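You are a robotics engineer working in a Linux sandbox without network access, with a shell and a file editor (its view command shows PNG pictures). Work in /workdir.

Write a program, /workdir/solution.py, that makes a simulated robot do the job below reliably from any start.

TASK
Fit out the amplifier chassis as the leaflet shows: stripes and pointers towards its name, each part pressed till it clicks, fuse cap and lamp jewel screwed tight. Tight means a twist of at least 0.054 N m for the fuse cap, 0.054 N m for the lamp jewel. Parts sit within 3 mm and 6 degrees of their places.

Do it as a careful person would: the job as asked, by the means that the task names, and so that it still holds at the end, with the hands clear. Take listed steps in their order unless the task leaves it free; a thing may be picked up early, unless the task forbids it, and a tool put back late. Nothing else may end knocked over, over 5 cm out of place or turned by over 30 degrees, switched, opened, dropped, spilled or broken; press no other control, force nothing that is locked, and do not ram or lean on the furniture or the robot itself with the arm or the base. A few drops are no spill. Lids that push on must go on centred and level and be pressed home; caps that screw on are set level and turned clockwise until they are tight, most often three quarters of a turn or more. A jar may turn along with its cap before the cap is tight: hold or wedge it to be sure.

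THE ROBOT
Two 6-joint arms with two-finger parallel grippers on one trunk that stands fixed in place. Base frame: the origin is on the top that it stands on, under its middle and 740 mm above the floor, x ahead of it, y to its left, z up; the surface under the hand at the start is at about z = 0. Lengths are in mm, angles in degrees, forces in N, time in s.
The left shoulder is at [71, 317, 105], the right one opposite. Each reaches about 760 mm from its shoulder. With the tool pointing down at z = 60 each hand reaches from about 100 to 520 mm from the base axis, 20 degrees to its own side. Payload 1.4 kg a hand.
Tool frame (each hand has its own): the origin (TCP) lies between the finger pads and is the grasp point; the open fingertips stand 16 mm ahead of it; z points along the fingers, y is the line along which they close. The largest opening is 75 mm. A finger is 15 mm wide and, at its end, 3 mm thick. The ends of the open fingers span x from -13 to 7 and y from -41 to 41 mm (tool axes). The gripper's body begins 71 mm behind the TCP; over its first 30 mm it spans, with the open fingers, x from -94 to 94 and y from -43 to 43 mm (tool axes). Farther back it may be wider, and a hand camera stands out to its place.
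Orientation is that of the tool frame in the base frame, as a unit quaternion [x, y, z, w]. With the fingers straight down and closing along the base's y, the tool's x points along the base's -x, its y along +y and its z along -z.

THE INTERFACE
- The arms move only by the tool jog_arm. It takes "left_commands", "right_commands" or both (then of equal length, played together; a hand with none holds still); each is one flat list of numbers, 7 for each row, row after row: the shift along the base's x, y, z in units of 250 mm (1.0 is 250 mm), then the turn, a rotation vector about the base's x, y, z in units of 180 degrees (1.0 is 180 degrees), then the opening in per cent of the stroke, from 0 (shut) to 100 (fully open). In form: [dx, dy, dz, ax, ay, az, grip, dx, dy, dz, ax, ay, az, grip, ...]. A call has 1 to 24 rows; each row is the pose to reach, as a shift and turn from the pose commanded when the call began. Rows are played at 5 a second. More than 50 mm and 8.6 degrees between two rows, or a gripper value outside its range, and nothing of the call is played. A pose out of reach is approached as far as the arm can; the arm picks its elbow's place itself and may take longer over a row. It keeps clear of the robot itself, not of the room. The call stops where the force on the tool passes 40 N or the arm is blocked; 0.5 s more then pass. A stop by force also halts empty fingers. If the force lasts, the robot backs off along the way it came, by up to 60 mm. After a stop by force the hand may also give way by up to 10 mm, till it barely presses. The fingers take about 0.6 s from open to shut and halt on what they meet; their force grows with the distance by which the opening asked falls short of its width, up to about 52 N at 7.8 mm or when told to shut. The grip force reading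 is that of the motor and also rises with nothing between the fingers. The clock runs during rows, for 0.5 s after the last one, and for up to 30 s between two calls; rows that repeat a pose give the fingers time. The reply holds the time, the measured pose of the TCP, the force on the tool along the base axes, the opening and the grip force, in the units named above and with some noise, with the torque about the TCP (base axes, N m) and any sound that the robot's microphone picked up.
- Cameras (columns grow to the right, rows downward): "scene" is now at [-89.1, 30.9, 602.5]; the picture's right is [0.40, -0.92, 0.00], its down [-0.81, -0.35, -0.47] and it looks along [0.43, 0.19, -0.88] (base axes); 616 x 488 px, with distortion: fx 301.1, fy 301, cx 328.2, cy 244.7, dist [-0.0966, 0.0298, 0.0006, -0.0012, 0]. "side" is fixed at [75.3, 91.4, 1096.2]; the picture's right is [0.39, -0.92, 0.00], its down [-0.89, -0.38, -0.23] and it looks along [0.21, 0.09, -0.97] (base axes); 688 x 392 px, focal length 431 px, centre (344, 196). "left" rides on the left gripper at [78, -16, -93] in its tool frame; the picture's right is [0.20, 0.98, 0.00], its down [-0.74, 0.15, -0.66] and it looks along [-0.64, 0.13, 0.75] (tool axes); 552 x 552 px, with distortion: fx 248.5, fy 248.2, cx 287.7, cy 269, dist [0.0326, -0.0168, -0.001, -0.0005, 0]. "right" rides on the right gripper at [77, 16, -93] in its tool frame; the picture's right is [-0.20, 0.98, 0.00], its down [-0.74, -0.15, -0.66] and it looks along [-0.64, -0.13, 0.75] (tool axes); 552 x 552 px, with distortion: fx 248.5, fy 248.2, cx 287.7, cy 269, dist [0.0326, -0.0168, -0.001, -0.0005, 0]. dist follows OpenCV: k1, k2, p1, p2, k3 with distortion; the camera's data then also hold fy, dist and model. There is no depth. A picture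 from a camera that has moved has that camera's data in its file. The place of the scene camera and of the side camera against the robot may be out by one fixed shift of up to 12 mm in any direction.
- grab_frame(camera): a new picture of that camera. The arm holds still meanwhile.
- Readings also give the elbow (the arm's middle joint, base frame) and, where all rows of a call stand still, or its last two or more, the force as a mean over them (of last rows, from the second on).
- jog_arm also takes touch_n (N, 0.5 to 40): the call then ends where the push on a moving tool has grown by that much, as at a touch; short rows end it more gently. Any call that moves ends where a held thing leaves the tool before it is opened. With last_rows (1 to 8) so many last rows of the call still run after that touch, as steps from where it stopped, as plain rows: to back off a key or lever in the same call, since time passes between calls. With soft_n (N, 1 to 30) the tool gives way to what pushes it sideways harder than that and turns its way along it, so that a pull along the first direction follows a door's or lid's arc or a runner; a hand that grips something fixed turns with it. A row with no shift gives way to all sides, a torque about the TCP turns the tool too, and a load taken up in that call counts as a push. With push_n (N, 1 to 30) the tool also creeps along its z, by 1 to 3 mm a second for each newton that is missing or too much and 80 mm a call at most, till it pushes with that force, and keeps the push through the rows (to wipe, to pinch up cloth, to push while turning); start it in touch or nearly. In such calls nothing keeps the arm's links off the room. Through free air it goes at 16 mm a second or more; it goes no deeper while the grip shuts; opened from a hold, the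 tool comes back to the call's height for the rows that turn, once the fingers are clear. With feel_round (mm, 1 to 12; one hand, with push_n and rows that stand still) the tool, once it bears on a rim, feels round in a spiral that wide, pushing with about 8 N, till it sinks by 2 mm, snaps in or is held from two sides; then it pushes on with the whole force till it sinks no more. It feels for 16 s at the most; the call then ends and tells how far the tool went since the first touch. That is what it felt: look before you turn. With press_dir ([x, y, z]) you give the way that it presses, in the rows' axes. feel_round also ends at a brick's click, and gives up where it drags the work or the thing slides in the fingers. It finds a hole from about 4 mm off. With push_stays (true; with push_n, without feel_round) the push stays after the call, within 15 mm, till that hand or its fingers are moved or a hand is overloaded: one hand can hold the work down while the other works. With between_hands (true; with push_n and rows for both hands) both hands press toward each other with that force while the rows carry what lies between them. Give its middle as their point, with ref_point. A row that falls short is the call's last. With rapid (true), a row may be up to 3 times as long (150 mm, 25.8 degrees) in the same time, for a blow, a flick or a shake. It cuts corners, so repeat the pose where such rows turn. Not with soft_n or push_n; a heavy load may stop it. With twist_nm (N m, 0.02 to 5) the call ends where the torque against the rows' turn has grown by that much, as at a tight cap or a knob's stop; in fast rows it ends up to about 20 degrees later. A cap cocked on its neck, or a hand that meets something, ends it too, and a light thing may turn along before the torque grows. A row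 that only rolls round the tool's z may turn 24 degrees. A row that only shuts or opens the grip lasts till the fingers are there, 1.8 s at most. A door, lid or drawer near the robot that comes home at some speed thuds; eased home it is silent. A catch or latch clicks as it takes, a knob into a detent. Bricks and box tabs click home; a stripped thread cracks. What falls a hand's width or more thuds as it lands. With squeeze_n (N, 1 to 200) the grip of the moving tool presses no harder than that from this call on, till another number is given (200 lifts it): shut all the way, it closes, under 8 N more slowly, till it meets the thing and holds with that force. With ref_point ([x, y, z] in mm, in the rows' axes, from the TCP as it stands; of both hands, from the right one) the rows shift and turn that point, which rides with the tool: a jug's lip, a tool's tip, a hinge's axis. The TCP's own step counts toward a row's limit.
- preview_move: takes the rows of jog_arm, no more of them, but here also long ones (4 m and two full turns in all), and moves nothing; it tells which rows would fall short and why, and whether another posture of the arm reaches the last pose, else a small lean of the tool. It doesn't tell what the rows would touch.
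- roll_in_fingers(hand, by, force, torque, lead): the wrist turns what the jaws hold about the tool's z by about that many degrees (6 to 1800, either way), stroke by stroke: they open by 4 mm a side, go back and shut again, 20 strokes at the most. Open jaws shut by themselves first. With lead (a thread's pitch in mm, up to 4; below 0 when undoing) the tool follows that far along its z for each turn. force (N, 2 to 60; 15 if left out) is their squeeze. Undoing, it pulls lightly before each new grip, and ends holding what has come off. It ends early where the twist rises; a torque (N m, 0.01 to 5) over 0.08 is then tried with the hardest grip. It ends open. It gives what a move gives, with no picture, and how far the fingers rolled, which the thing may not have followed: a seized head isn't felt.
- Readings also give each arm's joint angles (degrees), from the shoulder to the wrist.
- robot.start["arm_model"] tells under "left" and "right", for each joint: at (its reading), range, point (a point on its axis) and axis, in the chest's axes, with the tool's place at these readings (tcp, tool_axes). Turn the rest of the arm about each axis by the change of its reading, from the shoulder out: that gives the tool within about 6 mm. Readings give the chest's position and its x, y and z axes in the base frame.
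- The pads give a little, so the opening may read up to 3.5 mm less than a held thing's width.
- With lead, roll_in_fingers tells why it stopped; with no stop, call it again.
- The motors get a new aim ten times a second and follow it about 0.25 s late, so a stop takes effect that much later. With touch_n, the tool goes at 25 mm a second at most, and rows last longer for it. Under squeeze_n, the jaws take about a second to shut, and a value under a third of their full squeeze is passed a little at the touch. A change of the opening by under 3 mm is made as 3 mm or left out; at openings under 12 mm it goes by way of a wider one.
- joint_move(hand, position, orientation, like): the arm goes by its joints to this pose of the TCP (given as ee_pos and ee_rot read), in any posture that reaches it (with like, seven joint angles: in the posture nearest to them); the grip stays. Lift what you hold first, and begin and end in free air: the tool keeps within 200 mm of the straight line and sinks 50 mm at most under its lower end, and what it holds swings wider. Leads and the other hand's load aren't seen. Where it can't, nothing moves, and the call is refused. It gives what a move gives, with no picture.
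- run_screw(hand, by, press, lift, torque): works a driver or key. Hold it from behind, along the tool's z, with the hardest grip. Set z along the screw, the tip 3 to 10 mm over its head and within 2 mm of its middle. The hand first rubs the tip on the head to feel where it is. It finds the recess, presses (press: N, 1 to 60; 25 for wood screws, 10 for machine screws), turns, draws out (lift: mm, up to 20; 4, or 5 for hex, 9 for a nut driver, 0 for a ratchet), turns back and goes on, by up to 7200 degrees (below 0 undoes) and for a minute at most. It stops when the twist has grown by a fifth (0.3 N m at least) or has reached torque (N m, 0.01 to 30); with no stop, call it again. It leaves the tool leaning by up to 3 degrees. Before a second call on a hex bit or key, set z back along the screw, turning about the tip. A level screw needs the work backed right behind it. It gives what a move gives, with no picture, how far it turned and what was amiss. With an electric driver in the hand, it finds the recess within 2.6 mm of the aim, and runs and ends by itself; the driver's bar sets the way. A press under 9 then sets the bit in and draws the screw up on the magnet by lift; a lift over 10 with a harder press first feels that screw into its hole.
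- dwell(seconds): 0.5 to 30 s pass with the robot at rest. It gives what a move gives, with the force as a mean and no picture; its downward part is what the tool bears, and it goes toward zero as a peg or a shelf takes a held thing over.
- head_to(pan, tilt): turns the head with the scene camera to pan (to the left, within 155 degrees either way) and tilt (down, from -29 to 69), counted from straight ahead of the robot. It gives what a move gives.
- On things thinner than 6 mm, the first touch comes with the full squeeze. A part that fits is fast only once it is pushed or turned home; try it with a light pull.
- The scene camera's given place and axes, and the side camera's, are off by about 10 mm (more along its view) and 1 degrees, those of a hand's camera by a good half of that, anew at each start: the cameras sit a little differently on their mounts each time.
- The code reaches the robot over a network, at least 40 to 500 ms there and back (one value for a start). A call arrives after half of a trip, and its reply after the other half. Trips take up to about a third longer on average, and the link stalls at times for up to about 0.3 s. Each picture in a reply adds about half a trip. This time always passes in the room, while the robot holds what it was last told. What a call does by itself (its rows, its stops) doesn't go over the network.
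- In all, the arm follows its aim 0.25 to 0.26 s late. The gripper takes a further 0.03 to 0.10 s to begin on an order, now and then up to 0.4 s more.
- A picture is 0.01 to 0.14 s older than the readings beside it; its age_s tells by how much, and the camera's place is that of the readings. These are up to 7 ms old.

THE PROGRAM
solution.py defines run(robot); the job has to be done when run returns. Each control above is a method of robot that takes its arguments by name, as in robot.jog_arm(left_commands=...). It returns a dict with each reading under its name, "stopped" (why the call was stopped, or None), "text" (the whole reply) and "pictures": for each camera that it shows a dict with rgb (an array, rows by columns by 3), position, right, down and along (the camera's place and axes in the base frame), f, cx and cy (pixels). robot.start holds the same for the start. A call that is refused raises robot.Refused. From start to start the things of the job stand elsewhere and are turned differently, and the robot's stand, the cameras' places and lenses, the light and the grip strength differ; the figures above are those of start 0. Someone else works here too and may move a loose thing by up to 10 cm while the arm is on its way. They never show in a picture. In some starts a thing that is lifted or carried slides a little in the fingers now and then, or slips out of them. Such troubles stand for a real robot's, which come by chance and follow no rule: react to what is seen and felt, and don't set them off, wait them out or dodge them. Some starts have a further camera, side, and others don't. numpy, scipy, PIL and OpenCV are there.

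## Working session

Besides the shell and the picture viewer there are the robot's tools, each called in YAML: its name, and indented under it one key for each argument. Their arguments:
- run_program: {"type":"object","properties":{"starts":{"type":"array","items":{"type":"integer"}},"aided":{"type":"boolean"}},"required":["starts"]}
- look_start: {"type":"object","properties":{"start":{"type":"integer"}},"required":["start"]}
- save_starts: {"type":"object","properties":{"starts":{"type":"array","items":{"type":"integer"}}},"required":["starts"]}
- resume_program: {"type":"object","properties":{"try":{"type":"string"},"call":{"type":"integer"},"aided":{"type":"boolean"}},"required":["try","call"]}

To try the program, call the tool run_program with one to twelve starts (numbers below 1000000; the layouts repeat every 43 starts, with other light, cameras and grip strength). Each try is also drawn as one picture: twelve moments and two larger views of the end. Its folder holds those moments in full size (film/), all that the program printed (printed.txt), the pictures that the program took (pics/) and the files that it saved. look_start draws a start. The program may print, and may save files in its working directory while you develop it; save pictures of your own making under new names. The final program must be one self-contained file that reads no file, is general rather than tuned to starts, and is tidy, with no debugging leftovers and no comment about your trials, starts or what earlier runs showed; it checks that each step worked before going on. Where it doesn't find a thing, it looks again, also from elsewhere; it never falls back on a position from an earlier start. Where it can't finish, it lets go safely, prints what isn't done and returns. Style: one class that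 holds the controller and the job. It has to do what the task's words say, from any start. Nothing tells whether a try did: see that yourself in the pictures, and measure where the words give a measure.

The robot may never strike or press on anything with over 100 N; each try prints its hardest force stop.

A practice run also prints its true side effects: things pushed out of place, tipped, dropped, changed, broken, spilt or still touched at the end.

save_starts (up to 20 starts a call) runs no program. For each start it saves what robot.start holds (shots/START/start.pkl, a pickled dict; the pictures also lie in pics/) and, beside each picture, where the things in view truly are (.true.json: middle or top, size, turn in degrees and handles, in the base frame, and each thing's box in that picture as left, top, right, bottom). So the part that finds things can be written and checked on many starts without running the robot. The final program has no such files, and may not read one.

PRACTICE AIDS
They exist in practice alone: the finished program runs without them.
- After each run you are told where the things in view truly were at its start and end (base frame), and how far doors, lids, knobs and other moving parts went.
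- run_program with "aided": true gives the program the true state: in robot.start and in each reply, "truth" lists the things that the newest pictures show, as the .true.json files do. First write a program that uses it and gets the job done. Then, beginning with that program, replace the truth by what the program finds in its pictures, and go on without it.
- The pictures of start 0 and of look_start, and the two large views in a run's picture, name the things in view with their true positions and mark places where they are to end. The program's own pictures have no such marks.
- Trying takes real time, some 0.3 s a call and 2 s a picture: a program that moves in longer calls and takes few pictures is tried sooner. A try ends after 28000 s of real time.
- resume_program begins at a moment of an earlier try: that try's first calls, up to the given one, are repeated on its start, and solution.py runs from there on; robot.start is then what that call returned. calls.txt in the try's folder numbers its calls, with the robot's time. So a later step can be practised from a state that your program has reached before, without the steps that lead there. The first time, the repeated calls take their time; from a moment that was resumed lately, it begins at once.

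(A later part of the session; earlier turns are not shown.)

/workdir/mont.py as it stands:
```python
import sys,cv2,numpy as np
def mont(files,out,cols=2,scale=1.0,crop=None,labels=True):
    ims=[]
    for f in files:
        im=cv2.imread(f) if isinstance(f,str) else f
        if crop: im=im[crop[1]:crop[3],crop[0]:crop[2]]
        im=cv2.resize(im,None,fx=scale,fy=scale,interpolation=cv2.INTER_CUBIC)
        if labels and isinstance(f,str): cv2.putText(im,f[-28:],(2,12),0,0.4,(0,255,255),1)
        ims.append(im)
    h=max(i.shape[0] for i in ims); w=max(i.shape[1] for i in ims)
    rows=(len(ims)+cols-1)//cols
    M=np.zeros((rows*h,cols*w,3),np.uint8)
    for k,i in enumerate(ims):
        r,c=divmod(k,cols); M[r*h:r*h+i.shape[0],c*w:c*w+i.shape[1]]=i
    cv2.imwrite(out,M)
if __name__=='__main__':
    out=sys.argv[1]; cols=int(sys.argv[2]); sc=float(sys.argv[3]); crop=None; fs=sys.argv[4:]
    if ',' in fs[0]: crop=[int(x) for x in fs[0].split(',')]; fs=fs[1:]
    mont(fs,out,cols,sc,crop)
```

View /workdir/v/a.png

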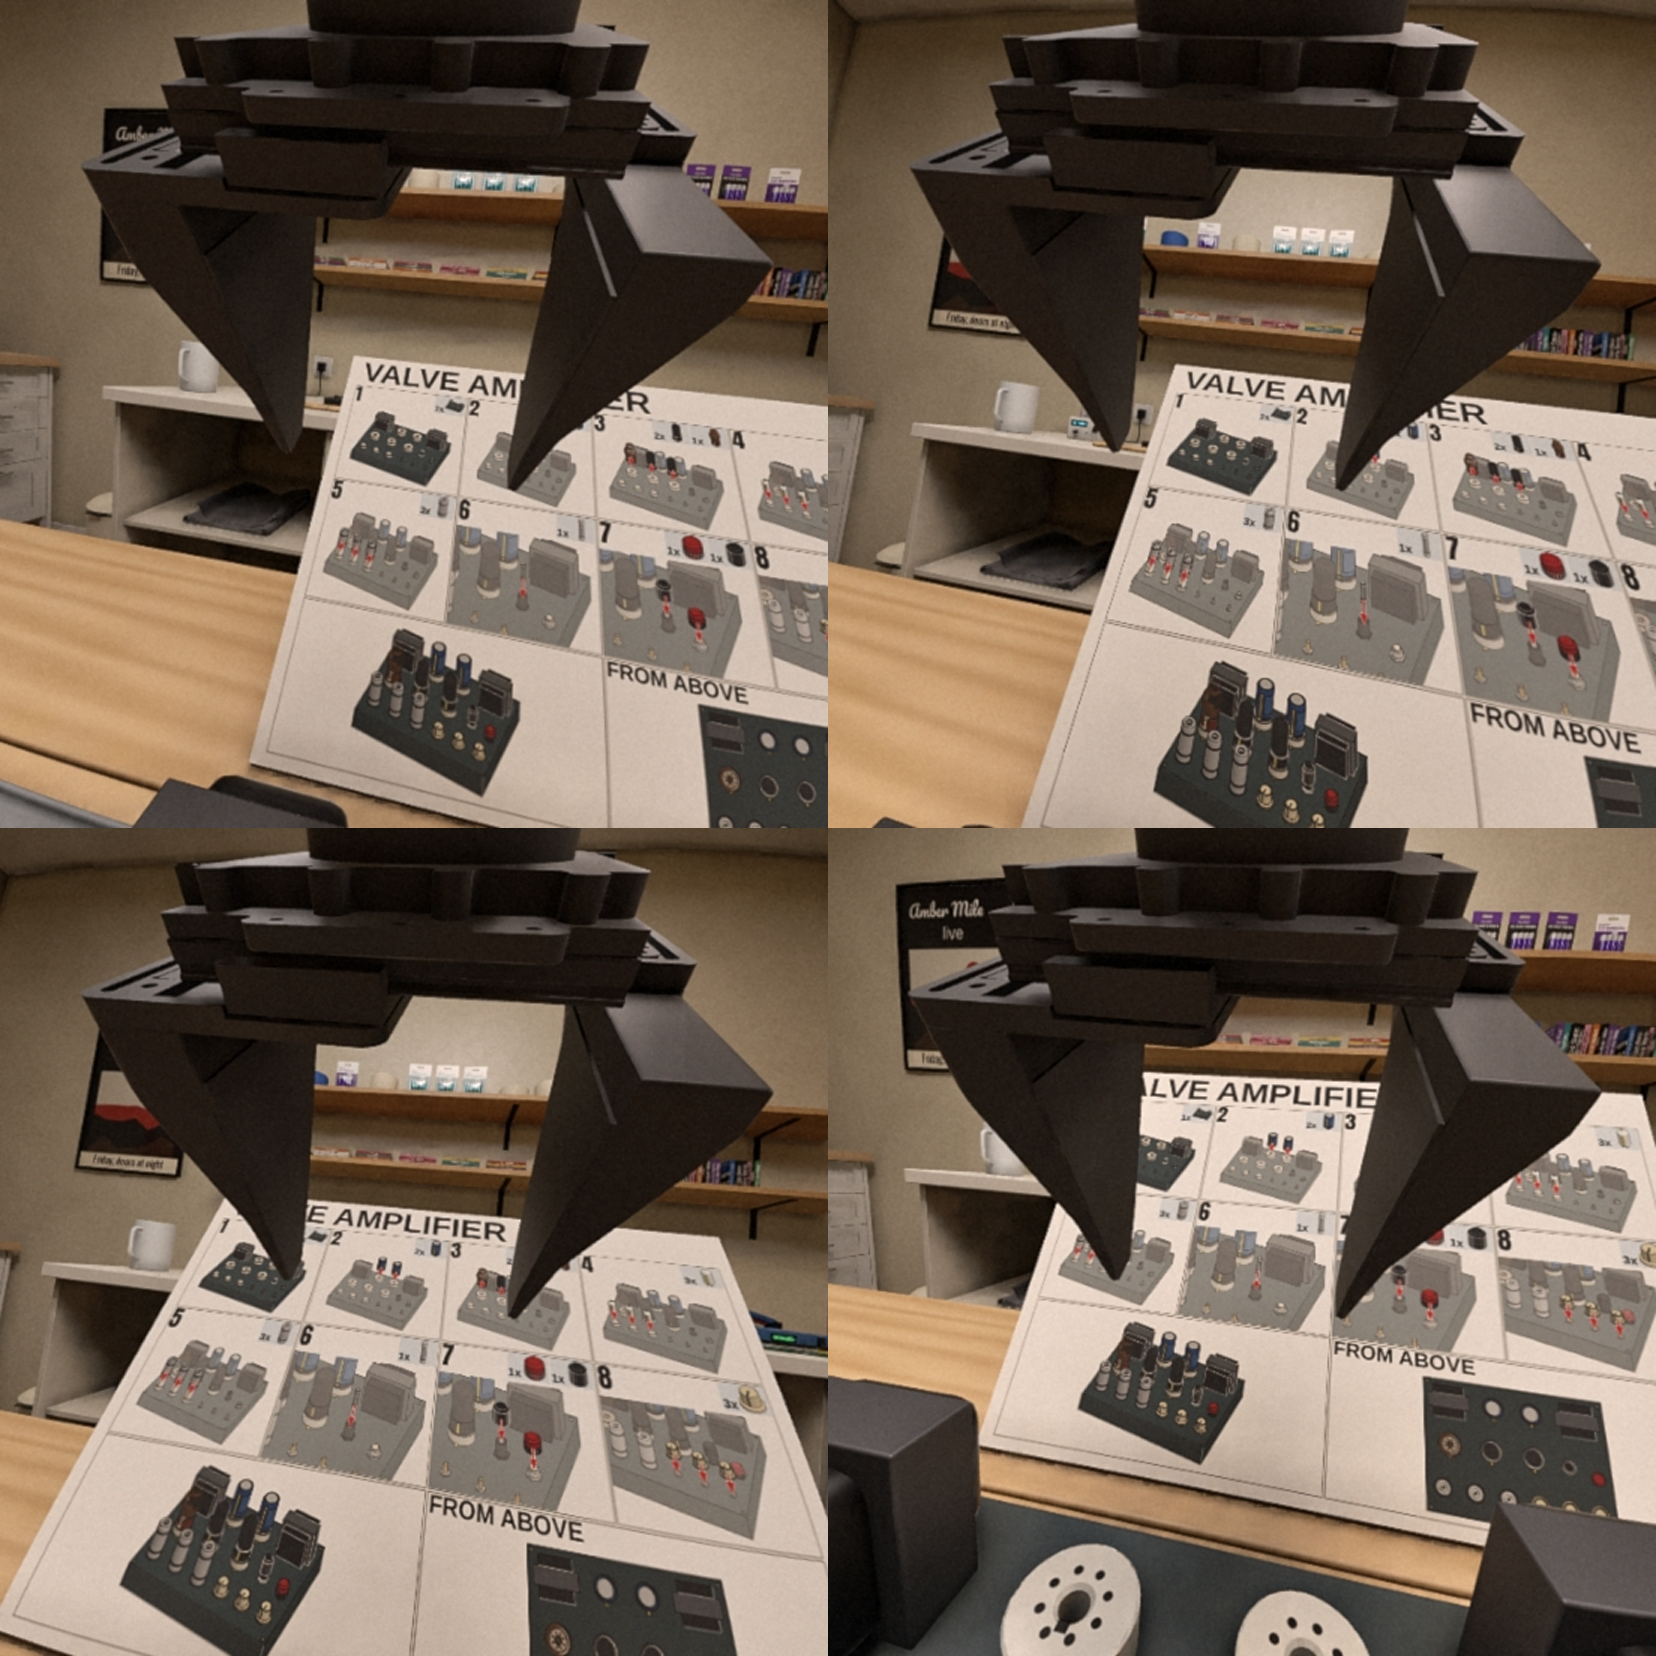

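View /workdir/v/b.png

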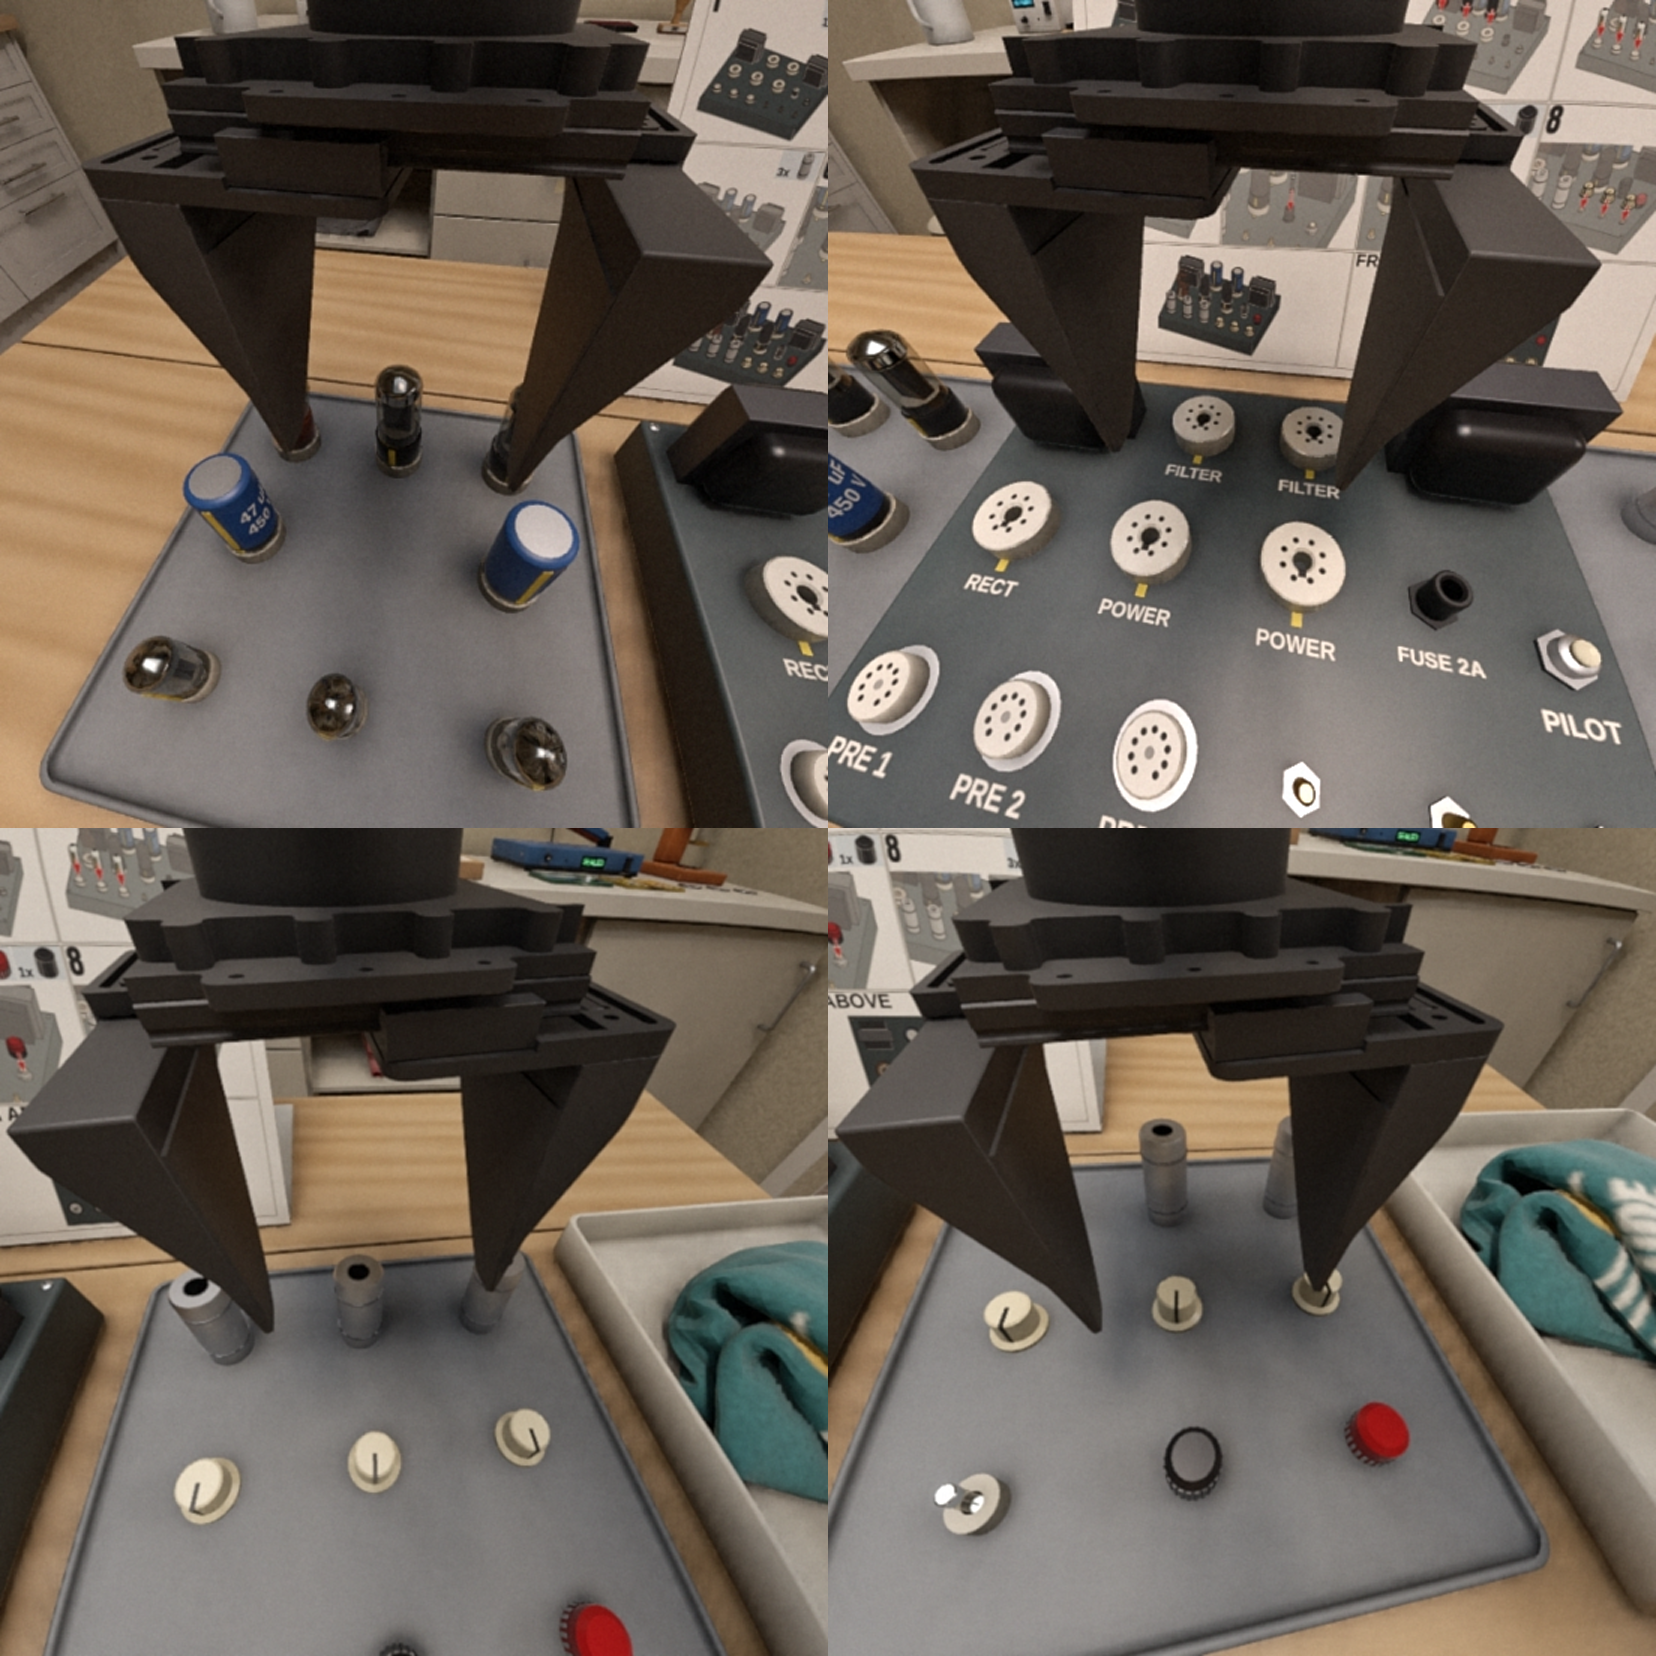

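```bash
cd /workdir; cat > kin0.py <<'E'
import pickle,numpy as np,glob
from scipy.spatial.transform import Rotation as Rot
np.set_printoptions(precision=2,suppress=True,linewidth=150)
def zero(m):
    P=np.array(m['point'],float);A=np.array(m['axis'],float);q=np.radians(m['at'])
    tcp=np.array(m['tcp']);T=np.array(m['tool_axes']).T
    for i in reversed(range(7)):
        if i==2: continue
        R=Rot.from_rotvec(-q[i]*A[i]/np.linalg.norm(A[i])).as_matrix()
        tcp=P[i]+R@(tcp-P[i]);T=R@T
        for j in range(i+1,7):
            P[j]=P[i]+R@(P[j]-P[i]);A[j]=R@A[j]
    return P,A,tcp,T
for s in [0,3,10,21,42]:
    d=pickle.load(open(f'shots/{s}/start.pkl','rb'))
    for h in ['left','right']:
        P,A,tcp,T=zero(d['arm_model'][h])
        print(s,h,P[[0,1,3,4,5,6]].ravel(),tcp)
        if s==0: print(A,T)
for s in range(0,60,4):
    d=pickle.load(open(f'shots/{s}/start.pkl','rb'))
    o=[]
    for h in ['left','right']:
        p=d['pictures'][h];R=Rot.from_quat(d[h+'_ee_rot']).as_matrix()
        o+=[R.T@(p['position']-d[h+'_ee_pos']),R.T@p['along'],p['f'],p['cx'],p['cy'],p['rgb'].shape[:2]]
    p=d['pictures']['scene']
    print(s,*o,'|',p['position'],p['f'],p['rgb'].shape[:2],d['pictures']['left'].get('dist'),d['pictures']['left'].get('model'))
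E
python3 kin0.py; which gcc g++ cc; python3 -c "import torch" ; python3 -c "import numba"; python3 -c "import matplotlib"; python3 -c "import mujoco"; pip list 2>/dev/null
```

```text
0 left [ 60.   300.   -40.9   79.97 299.97   0.    80.01 299.93 264.02  20.05 299.97 509.   -19.54 300.01 582.98  20.   264.68 583.02] [ 63.91 133.74 582.99]
[[ 0.  0. -1.]
 [ 0.  1.  0.]
 [ 0.  0.  0.]
 [ 0.  1. -0.]
 [ 0.  1.  0.]
 [-1.  0. -0.]
 [ 0.  1.  0.]] [[ 1. -0. -0.]
 [-0. -0. -1.]
 [ 0.  1. -0.]]
0 right [  60.   -300.    -40.9    80.   -299.93    0.     79.93 -299.95  264.05   19.94 -299.94  509.08  -19.61 -299.98  583.12   19.91 -264.7   583.13] [  63.95 -133.71  583.12]
[[ 0.  0.  1.]
 [-0.  1.  0.]
 [ 0.  0.  0.]
 [-0.  1.  0.]
 [-0.  1. -0.]
 [ 1.  0.  0.]
 [-0.  1. -0.]] [[ 1. -0. -0.]
 [ 0.  0.  1.]
 [-0. -1. -0.]]
3 left [ 60.   300.   -40.9   80.   299.93  -0.    79.95 299.99 264.07  19.99 299.98 509.09 -19.51 300.04 583.07  20.01 264.71 583.02] [ 63.98 133.72 583.09]
3 right [  60.   -300.    -40.9    80.   -299.93   -0.     79.98 -299.99  264.01   19.98 -299.95  508.97  -19.52 -300.    582.88   19.98 -264.68  582.85] [  63.95 -133.61  582.87]
10 left [ 60.   300.   -40.9   80.   299.95   0.    79.96 300.03 264.03  19.96 300.   509.04 -19.6  300.01 583.09  19.89 264.74 583.12] [ 63.96 133.72 583.14]
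10 right [  60.   -300.    -40.9    80.   -299.94   -0.     79.97 -300.01  263.98   19.87 -300.02  509.02  -19.62 -299.97  582.99   19.87 -264.7   583.01] [  63.91 -133.62  583.02]
21 left [ 60.   300.   -40.9   79.95 299.98   0.    80.   299.98 264.05  20.06 299.96 509.02 -19.51 300.01 583.02  20.04 264.81 582.96] [ 64.1  133.72 582.99]
21 right [  60.   -300.    -40.9    80.   -300.03    0.     80.03 -299.94  264.01   20.05 -299.99  508.97  -19.47 -300.02  582.97   20.03 -264.8   582.96] [  64.08 -133.82  582.99]
42 left [ 60.   300.   -40.9   80.01 299.98  -0.    80.01 299.96 264.    19.98 299.93 508.97 -19.48 299.96 583.01  20.01 264.7  583.06] [ 63.99 133.69 583.04]
42 right [  60.   -300.    -40.9    80.   -299.93    0.     80.02 -299.98  264.01   19.97 -300.02  508.96  -19.56 -299.96  582.96   19.94 -264.63  583.02] [  63.97 -133.65  582.95]
0 [ 78.31 -16.2  -93.29] [-0.64  0.13  0.75] 248.5 287.7 269.0 (552, 552) [ 77.82  15.81 -93.87] [-0.64 -0.13  0.75] 248.5 287.7 269.0 (552, 552) | [-89.1  30.9 602.5] 301.1 (488, 616) [ 0.03 -0.02 -0.   -0.    0.  ] radial
4 [ 78.27 -15.93 -93.22] [-0.64  0.13  0.75] 248.5 287.7 269.0 (552, 552) [ 77.73  15.84 -93.88] [-0.64 -0.13  0.75] 248.5 287.7 269.0 (552, 552) | [-71.6  28.8 618.6] 363.8 (488, 616) [ 0.03 -0.02 -0.   -0.    0.  ] radial
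8 [ 77.76 -16.78 -93.04] [-0.64  0.13  0.75] 248.5 287.7 269.0 (552, 552) [ 77.17  15.87 -93.58] [-0.64 -0.13  0.75] 248.5 287.7 269.0 (552, 552) | [-82.8  36.7 610.1] 285.1 (488, 616) [ 0.03 -0.02 -0.   -0.    0.  ] radial
12 [ 76.82 -15.71 -93.61] [-0.64  0.13  0.76] 248.5 287.7 269.0 (552, 552) [ 77.47  16.37 -93.82] [-0.64 -0.13  0.75] 248.5 287.7 269.0 (552, 552) | [-75.2  23.8 612.9] 281.1 (488, 616) [ 0.03 -0.02 -0.   -0.    0.  ] radial
16 [ 77.69 -15.38 -93.26] [-0.64  0.13  0.75] 248.5 287.7 269.0 (552, 552) [ 81.58  17.17 -90.34] [-0.64 -0.13  0.75] 248.5 287.7 269.0 (552, 552) | [-83.1  24.9 605.6] 292.0 (488, 616) [ 0.03 -0.02 -0.   -0.    0.  ] radial
20 [ 78.16 -15.73 -93.54] [-0.64  0.13  0.75] 248.5 287.7 269.0 (552, 552) [ 77.69  16.02 -93.77] [-0.64 -0.14  0.75] 248.5 287.7 269.0 (552, 552) | [-60.9   7.5 627.3] 330.3 (488, 616) [ 0.03 -0.02 -0.   -0.    0.  ] radial
24 [ 76.88 -15.63 -93.27] [-0.64  0.13  0.75] 248.5 287.7 269.0 (552, 552) [ 77.49  16.24 -93.69] [-0.64 -0.13  0.76] 248.5 287.7 269.0 (552, 552) | [-83.   11.6 603.1] 281.3 (488, 616) [ 0.03 -0.02 -0.   -0.    0.  ] radial
28 [ 77.99 -16.11 -93.35] [-0.64  0.13  0.75] 248.5 287.7 269.0 (552, 552) [ 77.48  15.83 -94.11] [-0.64 -0.13  0.75] 248.5 287.7 269.0 (552, 552) | [-83.6  22.2 604.6] 364.9 (488, 616) [ 0.03 -0.02 -0.   -0.    0.  ] radial
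32 [ 76.63 -16.28 -93.28] [-0.64  0.13  0.75] 248.5 287.7 269.0 (552, 552) [ 77.    16.44 -93.75] [-0.64 -0.13  0.76] 248.5 287.7 269.0 (552, 552) | [-69.4   8.3 616.2] 363.9 (488, 616) [ 0.03 -0.02 -0.   -0.    0.  ] radial
36 [ 77.2  -15.33 -93.18] [-0.64  0.13  0.75] 248.5 287.7 269.0 (552, 552) [ 77.52  16.23 -93.95] [-0.64 -0.13  0.75] 248.5 287.7 269.0 (552, 552) | [-68.4  36.3 626. ] 311.4 (488, 616) [ 0.03 -0.02 -0.   -0.    0.  ] radial
40 [ 77.23 -16.62 -93.41] [-0.64  0.13  0.75] 248.5 287.7 269.0 (552, 552) [ 77.16  15.93 -93.82] [-0.64 -0.13  0.76] 248.5 287.7 269.0 (552, 552) | [-68.7  34.3 624.5] 341.1 (488, 616) [ 0.03 -0.02 -0.   -0.    0.  ] radial
44 [ 77.32 -17.04 -93.49] [-0.64  0.13  0.75] 248.5 287.7 269.0 (552, 552) [ 77.39  15.72 -93.68] [-0.64 -0.14  0.75] 248.5 287.7 269.0 (552, 552) | [-76.6  43.1 619.7] 295.3 (488, 616) [ 0.03 -0.02 -0.   -0.    0.  ] radial
48 [ 77.72 -15.44 -93.17] [-0.64  0.13  0.75] 248.5 287.7 269.0 (552, 552) [ 77.88  15.97 -93.82] [-0.64 -0.14  0.75] 248.5 287.7 269.0 (552, 552) | [-73.1  30.9 617.8] 348.2 (488, 616) [ 0.03 -0.02 -0.   -0.    0.  ] radial
52 [ 77.66 -16.66 -93.44] [-0.64  0.13  0.75] 248.5 287.7 269.0 (552, 552) [ 76.97  15.78 -93.82] [-0.64 -0.13  0.75] 248.5 287.7 269.0 (552, 552) | [-78.5  23.9 609.6] 265.3 (488, 616) [ 0.03 -0.02 -0.   -0.    0.  ] radial
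56 [ 77.97 -16.07 -93.03] [-0.64  0.13  0.75] 248.5 287.7 269.0 (552, 552) [ 77.55  16.27 -93.95] [-0.64 -0.13  0.76] 248.5 287.7 269.0 (552, 552) | [-78.2  15.5 607.9] 329.8 (488, 616) [ 0.03 -0.02 -0.   -0.    0.  ] radialwhich: no gcc in (/usr/local/sbin:/usr/local/bin:/usr/sbin:/usr/bin:/sbin:/bin)
which: no g++ in (/usr/local/sbin:/usr/local/bin:/usr/sbin:/usr/bin:/sbin:/bin)
which: no cc in (/usr/local/sbin:/usr/local/bin:/usr/sbin:/usr/bin:/sbin:/bin)
Traceback (most recent call last):
  File "<string>", line 1, in <module>
    import torch
ModuleNotFoundError: No module named 'torch'
Traceback (most recent call last):
  File "<string>", line 1, in <module>
    import numba
ModuleNotFoundError: No module named 'numba'
Traceback (most recent call last):
  File "<string>", line 1, in <module>
    import matplotlib
ModuleNotFoundError: No module named 'matplotlib'
```

```bash
cd /workdir; cat > dev.py <<'E'
"""development helpers (not part of the solution)"""
import numpy as np, pickle, json, os, cv2
from scipy.spatial.transform import Rotation as Rot
np.set_printoptions(precision=2,suppress=True,linewidth=170)
SG={'left':-1,'right':1}
BASE={'left':np.array([60,300,105.]),'right':np.array([60,-300,105.])}
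LO=np.array([-148,-88,2,-88,2,-118.]);HI=np.array([173,118,175,88,178,118.])
def Rx(a): return Rot.from_euler('x',a,degrees=True).as_matrix()
def Ry(a): return Rot.from_euler('y',a,degrees=True).as_matrix()
def Rz(a): return Rot.from_euler('z',a,degrees=True).as_matrix()
def fk(h,q):
    s=SG[h];A=Rz(s*q[0]);S=BASE[h]+A@[20,0,0]
    E=S+A@Ry(q[1])@[0,0,264];J=E+A@Ry(q[1]+q[2])@[-60,0,245]
    B=A@Ry(q[1]+q[2]+q[3]);W=J+B@[0,0,74]
    R=B@Rx(s*(q[4]-90))@Rz(s*q[5])
    return W+R@[44,0,166.3],R
def ik(h,p,R):
    s=SG[h];W=p-R@[44,0,166.3]-BASE[h]
    a=np.degrees(np.arctan2(W[1],W[0]));M=Rz(-a)@R
    b=np.degrees(np.arcsin(-M[1,2]));t=np.degrees(np.arctan2(M[0,2],M[2,2]))%360
    c=np.degrees(np.arctan2(M[1,0],M[1,1]))
    u=np.hypot(W[0],W[1])-20-74*np.sin(np.radians(t));w=W[2]-74*np.cos(np.radians(t))
    L=np.hypot(60,245);d2=u*u+w*w;cs=(d2-264**2-L*L)/(2*264*L)
    if abs(cs)>1: return None
    e=np.arccos(cs);q2=np.degrees(np.arctan2(u,w)-np.arctan2(L*np.sin(e),264+L*cs))
    q3=np.degrees(e+np.arctan2(60,245))
    return np.array([s*a,q2,q3,t-q2-q3,90+s*b,s*c])
def ok(h,p,R,m=2):
    q=ik(h,np.array(p,float),R)
    return q is not None and (q>LO+m).all() and (q<HI-m).all()
def ori(yaw=0,pitch=0,roll=0,side=0):
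    return Rz(yaw)@Ry(180-pitch)@Rx(side)@Rz(roll)
class Dev:
    def __init__(s,robot):
        s.rb=robot;s.r=robot.start;s.log=[];s.grip={'left':100,'right':100};s.n=0
        s.cmd={h:s.pose(h) for h in SG}
    def pose(s,h):
        return np.array(s.r[h+'_ee_pos'],float),fk(h,s.q(h))[1]
    def q(s,h): return np.delete(np.array(s.r[h+'_joint angles'],float),2)
    def rows(s,h,rows,**kw):
        flat=[]
        for d,w,g in rows: flat+=[*(np.array(d)/250),*(np.array(w)/np.pi),g]
        s.r=s.rb.jog_arm(**{h+'_commands':[float(x) for x in flat]},**kw)
        s.log.append(('jog',h,rows,kw,{k:v for k,v in s.r.items() if k!='pictures'}))
        return s.r
    def shift(s,h,d,w=(0,0,0),step=25,hold=0,**kw):
        d=np.array(d,float);w=np.array(w,float)
        n=max(1,int(np.ceil(max(np.linalg.norm(d)/step,np.degrees(np.linalg.norm(w))/7))))
        k=0
        while k<n:
            m=min(22,n-k)
            r=s.rows(h,[(d*i/n,w*i/n,s.grip[h]) for i in list(range(1,m+1))+[m]*hold],**kw);k+=m
            if r['stopped']: print('STOP',r['stopped']);break
        return r
    def go(s,h,p,R,fine=0,**kw):
        for i in range(1+fine):
            p0,R0=s.pose(h)
            r=s.shift(h,np.array(p)-p0,Rot.from_matrix(R@R0.T).as_rotvec(),**kw)
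        return r
    def jm(s,h,p,R):
        try: s.r=s.rb.joint_move(hand=h,position=[float(x) for x in p],orientation=[float(x) for x in Rot.from_matrix(R).as_quat()]);return True
        except s.rb.Refused as e: print('refused',h,p,e);return False
    def open(s,h,mm,**kw):
        s.grip[h]=mm/0.75
        return s.rows(h,[((0,0,0),(0,0,0),s.grip[h])]*2,**kw)
    def pic(s,cam,tag=''):
        r=s.rb.grab_frame(camera=cam);p=r['pictures'][cam]
        s.log.append(('pic',cam,tag,p,{k:v for k,v in s.r.items() if k!='pictures'},r.get('truth')))
        return p
    def save(s): pickle.dump(s.log,open('log.pkl','wb'))
def pics(run):
    import glob
    d=glob.glob(f'/workdir/runs/{run:03d}_*')[0]
    return [e for e in pickle.load(open(d+'/log.pkl','rb')) if e[0]=='pic']
E
python3 - <<'E'
from dev import *
L=pickle.load(open('runs/005_start0/log.pkl','rb'))
import re
d=pickle.load(open('shots/3/start.pkl','rb'))
for h in SG:
    q=np.delete(d[h+'_joint angles'],2);p,R=fk(h,q);print(p,d[h+'_ee_pos'],Rot.from_matrix(R).as_quat(),d[h+'_ee_rot'],ik(h,p,R),q)
p,R=fk('left',[17.7, 2.9, 99.6, 38.5, 101.6, 13.9]);print(p,Rot.from_matrix(R).as_quat(),ik('left',p,R))
# reach map: max z vs radius for pitch
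for pitch in (0,10,20,30,45,-10,-20,-30,-45):
    o=[]
    for z in (20,60,100,140,160,180,200,240):
        rs=[r for r in range(60,800,5) if ok('left',[60+r,300,z],ori(0,pitch))]
        o.append(f'z{z}:{rs[0]}-{rs[-1]}' if rs else f'z{z}:-')
    print(pitch,*o)
E
```

```text
[397.36 296.47 117.16] [397.5, 296.6, 117.5] [-0.    1.   -0.   -0.01] [0.0, 1.0, -0.003, -0.005] [ 0.4 25.2 75.6 79.9 89.7  0.4] [ 0.4 25.2 75.6 79.9 89.7  0.4]
[ 396.57 -296.69  122.16] [397.1, -296.8, 122.1] [ 0.    1.    0.   -0.01] [0.002, 1.0, 0.002, -0.013] [ 0.4 25.9 73.6 82.  89.8  0.5] [ 0.4 25.9 73.6 82.  89.8  0.5]
[450.72 199.54 161.57] [-0.    0.94  0.    0.35] [ 17.7   2.9  99.6  38.5 101.6  13.9]
0 z20:60-460 z60:60-440 z100:60-405 z140:100-345 z160:150-300 z180:- z200:- z240:-
10 z20:60-505 z60:60-490 z100:60-470 z140:80-430 z160:105-410 z180:135-375 z200:185-325 z240:-
20 z20:60-550 z60:60-535 z100:60-520 z140:65-495 z160:80-480 z180:100-460 z200:125-435 z240:200-360
30 z20:60-595 z60:60-580 z100:60-565 z140:60-545 z160:65-530 z180:75-515 z200:90-500 z240:130-460
45 z20:130-660 z60:110-650 z100:90-635 z140:90-615 z160:90-605 z180:90-595 z200:90-580 z240:90-550
-10 z20:60-405 z60:60-375 z100:60-325 z140:- z160:- z180:- z200:- z240:-
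-20 z20:60-345 z60:60-300 z100:65-225 z140:- z160:- z180:- z200:- z240:-
-30 z20:60-280 z60:60-230 z100:- z140:- z160:- z180:- z200:- z240:-
-45 z20:60-195 z60:60-135 z100:- z140:- z160:- z180:- z200:- z240:-
```

```bash
cd /workdir; cat > solution.py <<'E'
import sys; sys.path.insert(0,'/workdir')
from dev import *
def run(robot):
    d=Dev(robot); rng=np.random.default_rng(0)
    def view(h,p,R,tag=''):
        if not ok(h,p,R): print('no',p);return
        d.go(h,np.array(p,float),R); d.pic(h,tag); print(h,p,d.pose(h)[0],d.r[h+'_contact_force'])
    d.go('left',[200,520,150],ori(20,10))
    for p,o in [([230,500,150],(0,10)),([300,520,150],(20,10)),([380,540,150],(30,20)),([440,560,150],(40,25)),([400,450,150],(-20,20)),([300,450,150],(-40,10))]:
        view('left',p,ori(*o),'ltray')
    for p,o in [([250,300,150],(0,0)),([280,250,150],(-10,0)),([300,200,150],(-15,5)),([280,130,150],(-30,5)),([350,130,150],(-20,15)),([380,200,150],(0,15)),([380,280,150],(20,15)),
                ([330,260,145],(50,0)),([320,180,140],(-70,0)),([340,160,140],(-110,0)),([330,220,140],(80,0)),([420,180,170],(-10,25)),([330,200,200],(-10,15)),([250,200,160],(-10,0)),
                ([300,200,100],(0,0)),([280,260,90],(0,0)),([260,200,85],(0,0)),([260,130,85],(0,0)),([330,130,95],(-10,0)),([340,200,90],(-10,0)),([390,200,90],(-10,10)),([340,260,100],(0,10)),([300,200,100],(0,25)),([300,200,100],(0,0,0,20)),([300,200,100],(0,0,0,-20)),([300,200,100],(0,0))]:
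        view('left',p,ori(*o),'chassis')
    # stiction
    for ax in range(3):
        for sgn in (1,-1):
            p0=d.pose('left')[0];o=[]
            for i in range(8):
                v=np.zeros(3);v[ax]=0.5*sgn;d.shift('left',v);o.append((d.pose('left')[0]-p0).round(1).tolist())
            print('stiction',ax,sgn,o)
    d.go('left',[300,250,150],ori(0,0))
    for mm in (50,30,20,6,0):
        d.open('left',mm);d.pic('left',f'open{mm}');print(d.r['left_opening'],d.r['left_gripper_force'])
    d.open('left',75)
    d.go('left',[200,450,150],ori(40,10))
    d.go('right',[350,-250,140],ori(0,10))
    for p,o in [([330,-150,130],(10,5)),([400,-110,130],(20,15)),([440,-60,130],(10,25)),([260,-110,110],(0,0)),([280,-40,110],(30,5)),([300,30,150],(30,15)),([330,100,150],(40,25)),([300,160,150],(50,25)),([260,100,130],(20,15,0,-15)),([380,130,150],(20,25,0,-25)),([300,0,150],(30,15))]:
        view('right',p,ori(*o),'right')
    d.save()
E
```

```text
(no output)
```

run_program:
  starts: [0]

```text
start 0: the program ran to its end; ended at 130 s after 148 calls; force stops 0; side effects: none; picture: runs/006_start0/film.png
truly, at the start (base frame, mm): filter capacitor middle [340.0, 590.0, 44.0], turned -87.0 degrees; filter capacitor middle [340.0, 430.0, 44.0], turned -80.0 degrees; rectifier valve middle [417.0, 590.0, 56.0], turned -83.0 degrees; power valve middle [417.0, 510.0, 51.0], turned -97.0 degrees; power valve middle [417.0, 430.0, 51.0], turned -95.0 degrees; preamp valve middle [263.0, 590.0, 38.0], turned -81.0 degrees; preamp valve middle [263.0, 510.0, 38.0], turned -102.0 degrees; preamp valve middle [263.0, 430.0, 38.0], turned -82.0 degrees; valve shield middle [417.0, -30.0, 37.0], turned -83.0 degrees; valve shield middle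 [417.0, -110.0, 37.0], turned -91.0 degrees; valve shield middle [417.0, -190.0, 37.0], turned -95.0 degrees; control knob middle [340.0, -30.0, 15.0], turned -95.0 degrees; control knob middle [340.0, -110.0, 15.0], turned -96.0 degrees; control knob middle [340.0, -190.0, 15.0], turned -91.0 degrees; fuse cap middle [263.0, -110.0, 18.0], turned -90.0 degrees; lamp jewel middle [263.0, -190.0, 15.0], turned -90.0 degrees
truly, at the end (base frame, mm): glass fuse middle [263.0, -30.0, 21.0], turned -90.0 degrees; filter capacitor middle [340.0, 590.0, 44.0], turned -87.0 degrees; filter capacitor middle [340.0, 430.0, 44.0], turned -80.0 degrees; rectifier valve middle [417.0, 590.0, 56.0], turned -83.0 degrees; power valve middle [417.0, 510.0, 51.0], turned -97.0 degrees; power valve middle [417.0, 430.0, 51.0], turned -95.0 degrees; preamp valve middle [263.0, 510.0, 38.0], turned -102.0 degrees; preamp valve middle [263.0, 430.0, 38.0], turned -82.0 degrees; valve shield middle [417.0, -30.0, 37.0], turned -83.0 degrees; valve shield middle [417.0, -110.0, 37.0], turned -91.0 degrees; valve shield middle [417.0, -190.0, 37.0], turned -95.0 degrees; control knob middle [340.0, -30.0, 15.0], turned -95.0 degrees; control knob middle [340.0, -110.0, 15.0], turned -96.0 degrees; control knob middle [340.0, -190.0, 15.0], turned -91.0 degrees; fuse cap middle [263.0, -110.0, 18.0], turned -90.0 degrees; lamp jewel middle [263.0, -190.0, 15.0], turned -90.0 degrees
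eft [420, 180, 170] [417.7 179.9 169.8] [-0.9, 0.7, -1.1]
left [330, 200, 200] [333.5 201.2 199.2] [-2.4, 2.0, -2.3]
left [250, 200, 160] [250.4 200.7 162.8] [2.2, -0.1, 1.6]
left [300, 200, 100] [298.6 200.1 101.7] [0.4, -1.4, 0.3]
left [280, 260, 90] [279.4 257.8  87.2] [2.1, -1.8, 1.7]
left [260, 200, 85] [260.  201.   84.3] [3.1, -0.9, 1.8]
left [260, 130, 85] [260.  129.2  86.1] [-2.6, 1.7, -1.6]
left [330, 130, 95] [328.  128.6  93.6] [-2.8, 2.4, -1.3]
left [340, 200, 90] [342.  200.9  90.7] [2.1, -1.1, -0.3]
left [390, 200, 90] [385.8 200.1  89.7] [-0.5, -0.4, -1.0]
left [340, 260, 100] [348.8 255.4 102.1] [2.5, 0.2, 1.3]
left [300, 200, 100] [296.5 207.   98.8] [1.8, -0.1, 1.5]
left [300, 200, 100] [298.7 199.   99.2] [-3.8, -0.9, -1.6]
left [300, 200, 100] [300.1 200.2 100. ] [-1.9, 2.0, -1.2]
left [300, 200, 100] [300.9 198.3  99.3] [1.7, -0.9, 0.5]
stiction 0 1 [[-0.2, 0.7, 0.6], [0.5, 1.3, 0.2], [0.3, 1.3, 0.3], [0.3, 1.2, 0.2], [1.2, 1.7, 1.0], [1.4, 1.6, 0.9], [1.4, 1.6, 0.9], [1.4, 1.6, 1.0]]
stiction 0 -1 [[0.1, 0.0, 0.0], [0.1, 0.0, 0.0], [0.1, 0.2, 0.1], [0.1, 0.1, 0.1], [-0.1, -0.1, 0.0], [-0.1, -0.1, 0.0], [-0.2, -0.2, 0.0], [-1.1, 0.1, 0.0]]
stiction 1 1 [[-1.0, 0.4, -0.6], [-1.0, 0.4, -0.7], [-0.8, 1.3, -0.7], [-1.0, 1.2, -0.6], [-0.3, 2.8, -0.7], [0.0, 2.8, -1.0], [-0.3, 3.5, -0.5], [-0.3, 3.5, -0.6]]
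stiction 1 -1 [[-0.2, -0.2, 0.1], [-0.2, -0.2, 0.1], [0.1, -1.0, -0.1], [0.1, -1.0, -0.1], [0.0, -1.3, -0.1], [0.0, -1.2, -0.1], [-0.4, -1.6, -0.1], [-0.5, -2.1, 0.0]]
stiction 2 1 [[0.0, 0.0, 0.0], [-0.3, -0.5, 0.4], [-0.2, -0.5, 0.4], [-0.2, -0.5, 0.4], [0.2, -0.6, 1.0], [0.3, -0.7, 1.9], [0.0, -0.5, 2.0], [0.1, -0.5, 2.0]]
stiction 2 -1 [[0.0, 0.0, 0.0], [0.0, -0.1, 0.1], [0.2, 0.2, 0.0], [0.2, 0.2, 0.0], [0.3, -0.1, 0.0], [0.1, -0.1, -0.9], [0.0, -0.1, -0.9], [0.0, -0.1, -0.9]]
50.2 0.1
30.0 0.0
20.1 0.0
5.9 0.0
0.0 39.9
right [330, -150, 130] [ 330.4 -151.4  132.2] [-1.1, -0.9, -1.4]
right [400, -110, 130] [ 398.  -111.2  130. ] [-3.7, -2.8, -2.9]
right [440, -60, 130] [439.3 -61.1 129.4] [-3.4, -2.3, -1.3]
right [260, -110, 110] [ 264.5 -106.7  110. ] [1.9, 1.3, 1.6]
right [280, -40, 110] [278.2 -41.9 109.5] [-1.4, -1.4, -0.1]
right [300, 30, 150] [301.   29.6 150.7] [0.4, 1.2, 0.9]
right [330, 100, 150] [328.8  98.6 151.1] [1.4, 4.2, 1.8]
no [300, 160, 150]
right [260, 100, 130] [261.4 102.6 127. ] [2.3, 4.6, 1.6]
right [380, 130, 150] [377.4 131.2 153.9] [-4.8, -4.2, -2.5]
right [300, 0, 150] [303.    1.2 147.1] [2.7, 2.6, 2.4]
```

```bash
cd /workdir; python3 - <<'E'
from dev import *
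from mont import mont
P=pics(6)
print(len(P))
ims=[]
for i,e in enumerate(P):
    im=cv2.rotate(e[3]['rgb'][:,:,::-1].copy(),cv2.ROTATE_180)[130:]
    cv2.putText(im,str(i),(5,40),0,1.3,(0,255,255),3);ims.append(im)
mont(ims,'v/a.png',8,0.4)
mont([ims[i] for i in (8,20,22,23)],'v/b.png',2,1.5)
# hand-eye
for h in SG:
    o=[]
    for e in P:
        if e[1]==h:
            r=e[4];R=fk(h,np.delete(r[h+'_joint angles'],2))[1];p=e[3]
            C=np.array([p['right'],p['down'],p['along']]).T
            o.append([*R.T@(p['position']-r[h+'_ee_pos']),*Rot.from_matrix(R.T@C).as_euler('xyz',degrees=True)])
    print(h,np.median(o,0),np.std(o,0))
E
```

```text
47
left [ 78.21 -16.32 -93.33 -41.08   0.04  78.32] [0.39 0.41 0.3  0.07 0.09 0.08]
right [ 77.62  16.08 -93.82 -41.08  -0.01 101.72] [0.28 0.32 0.13 0.05 0.06 0.12]
```

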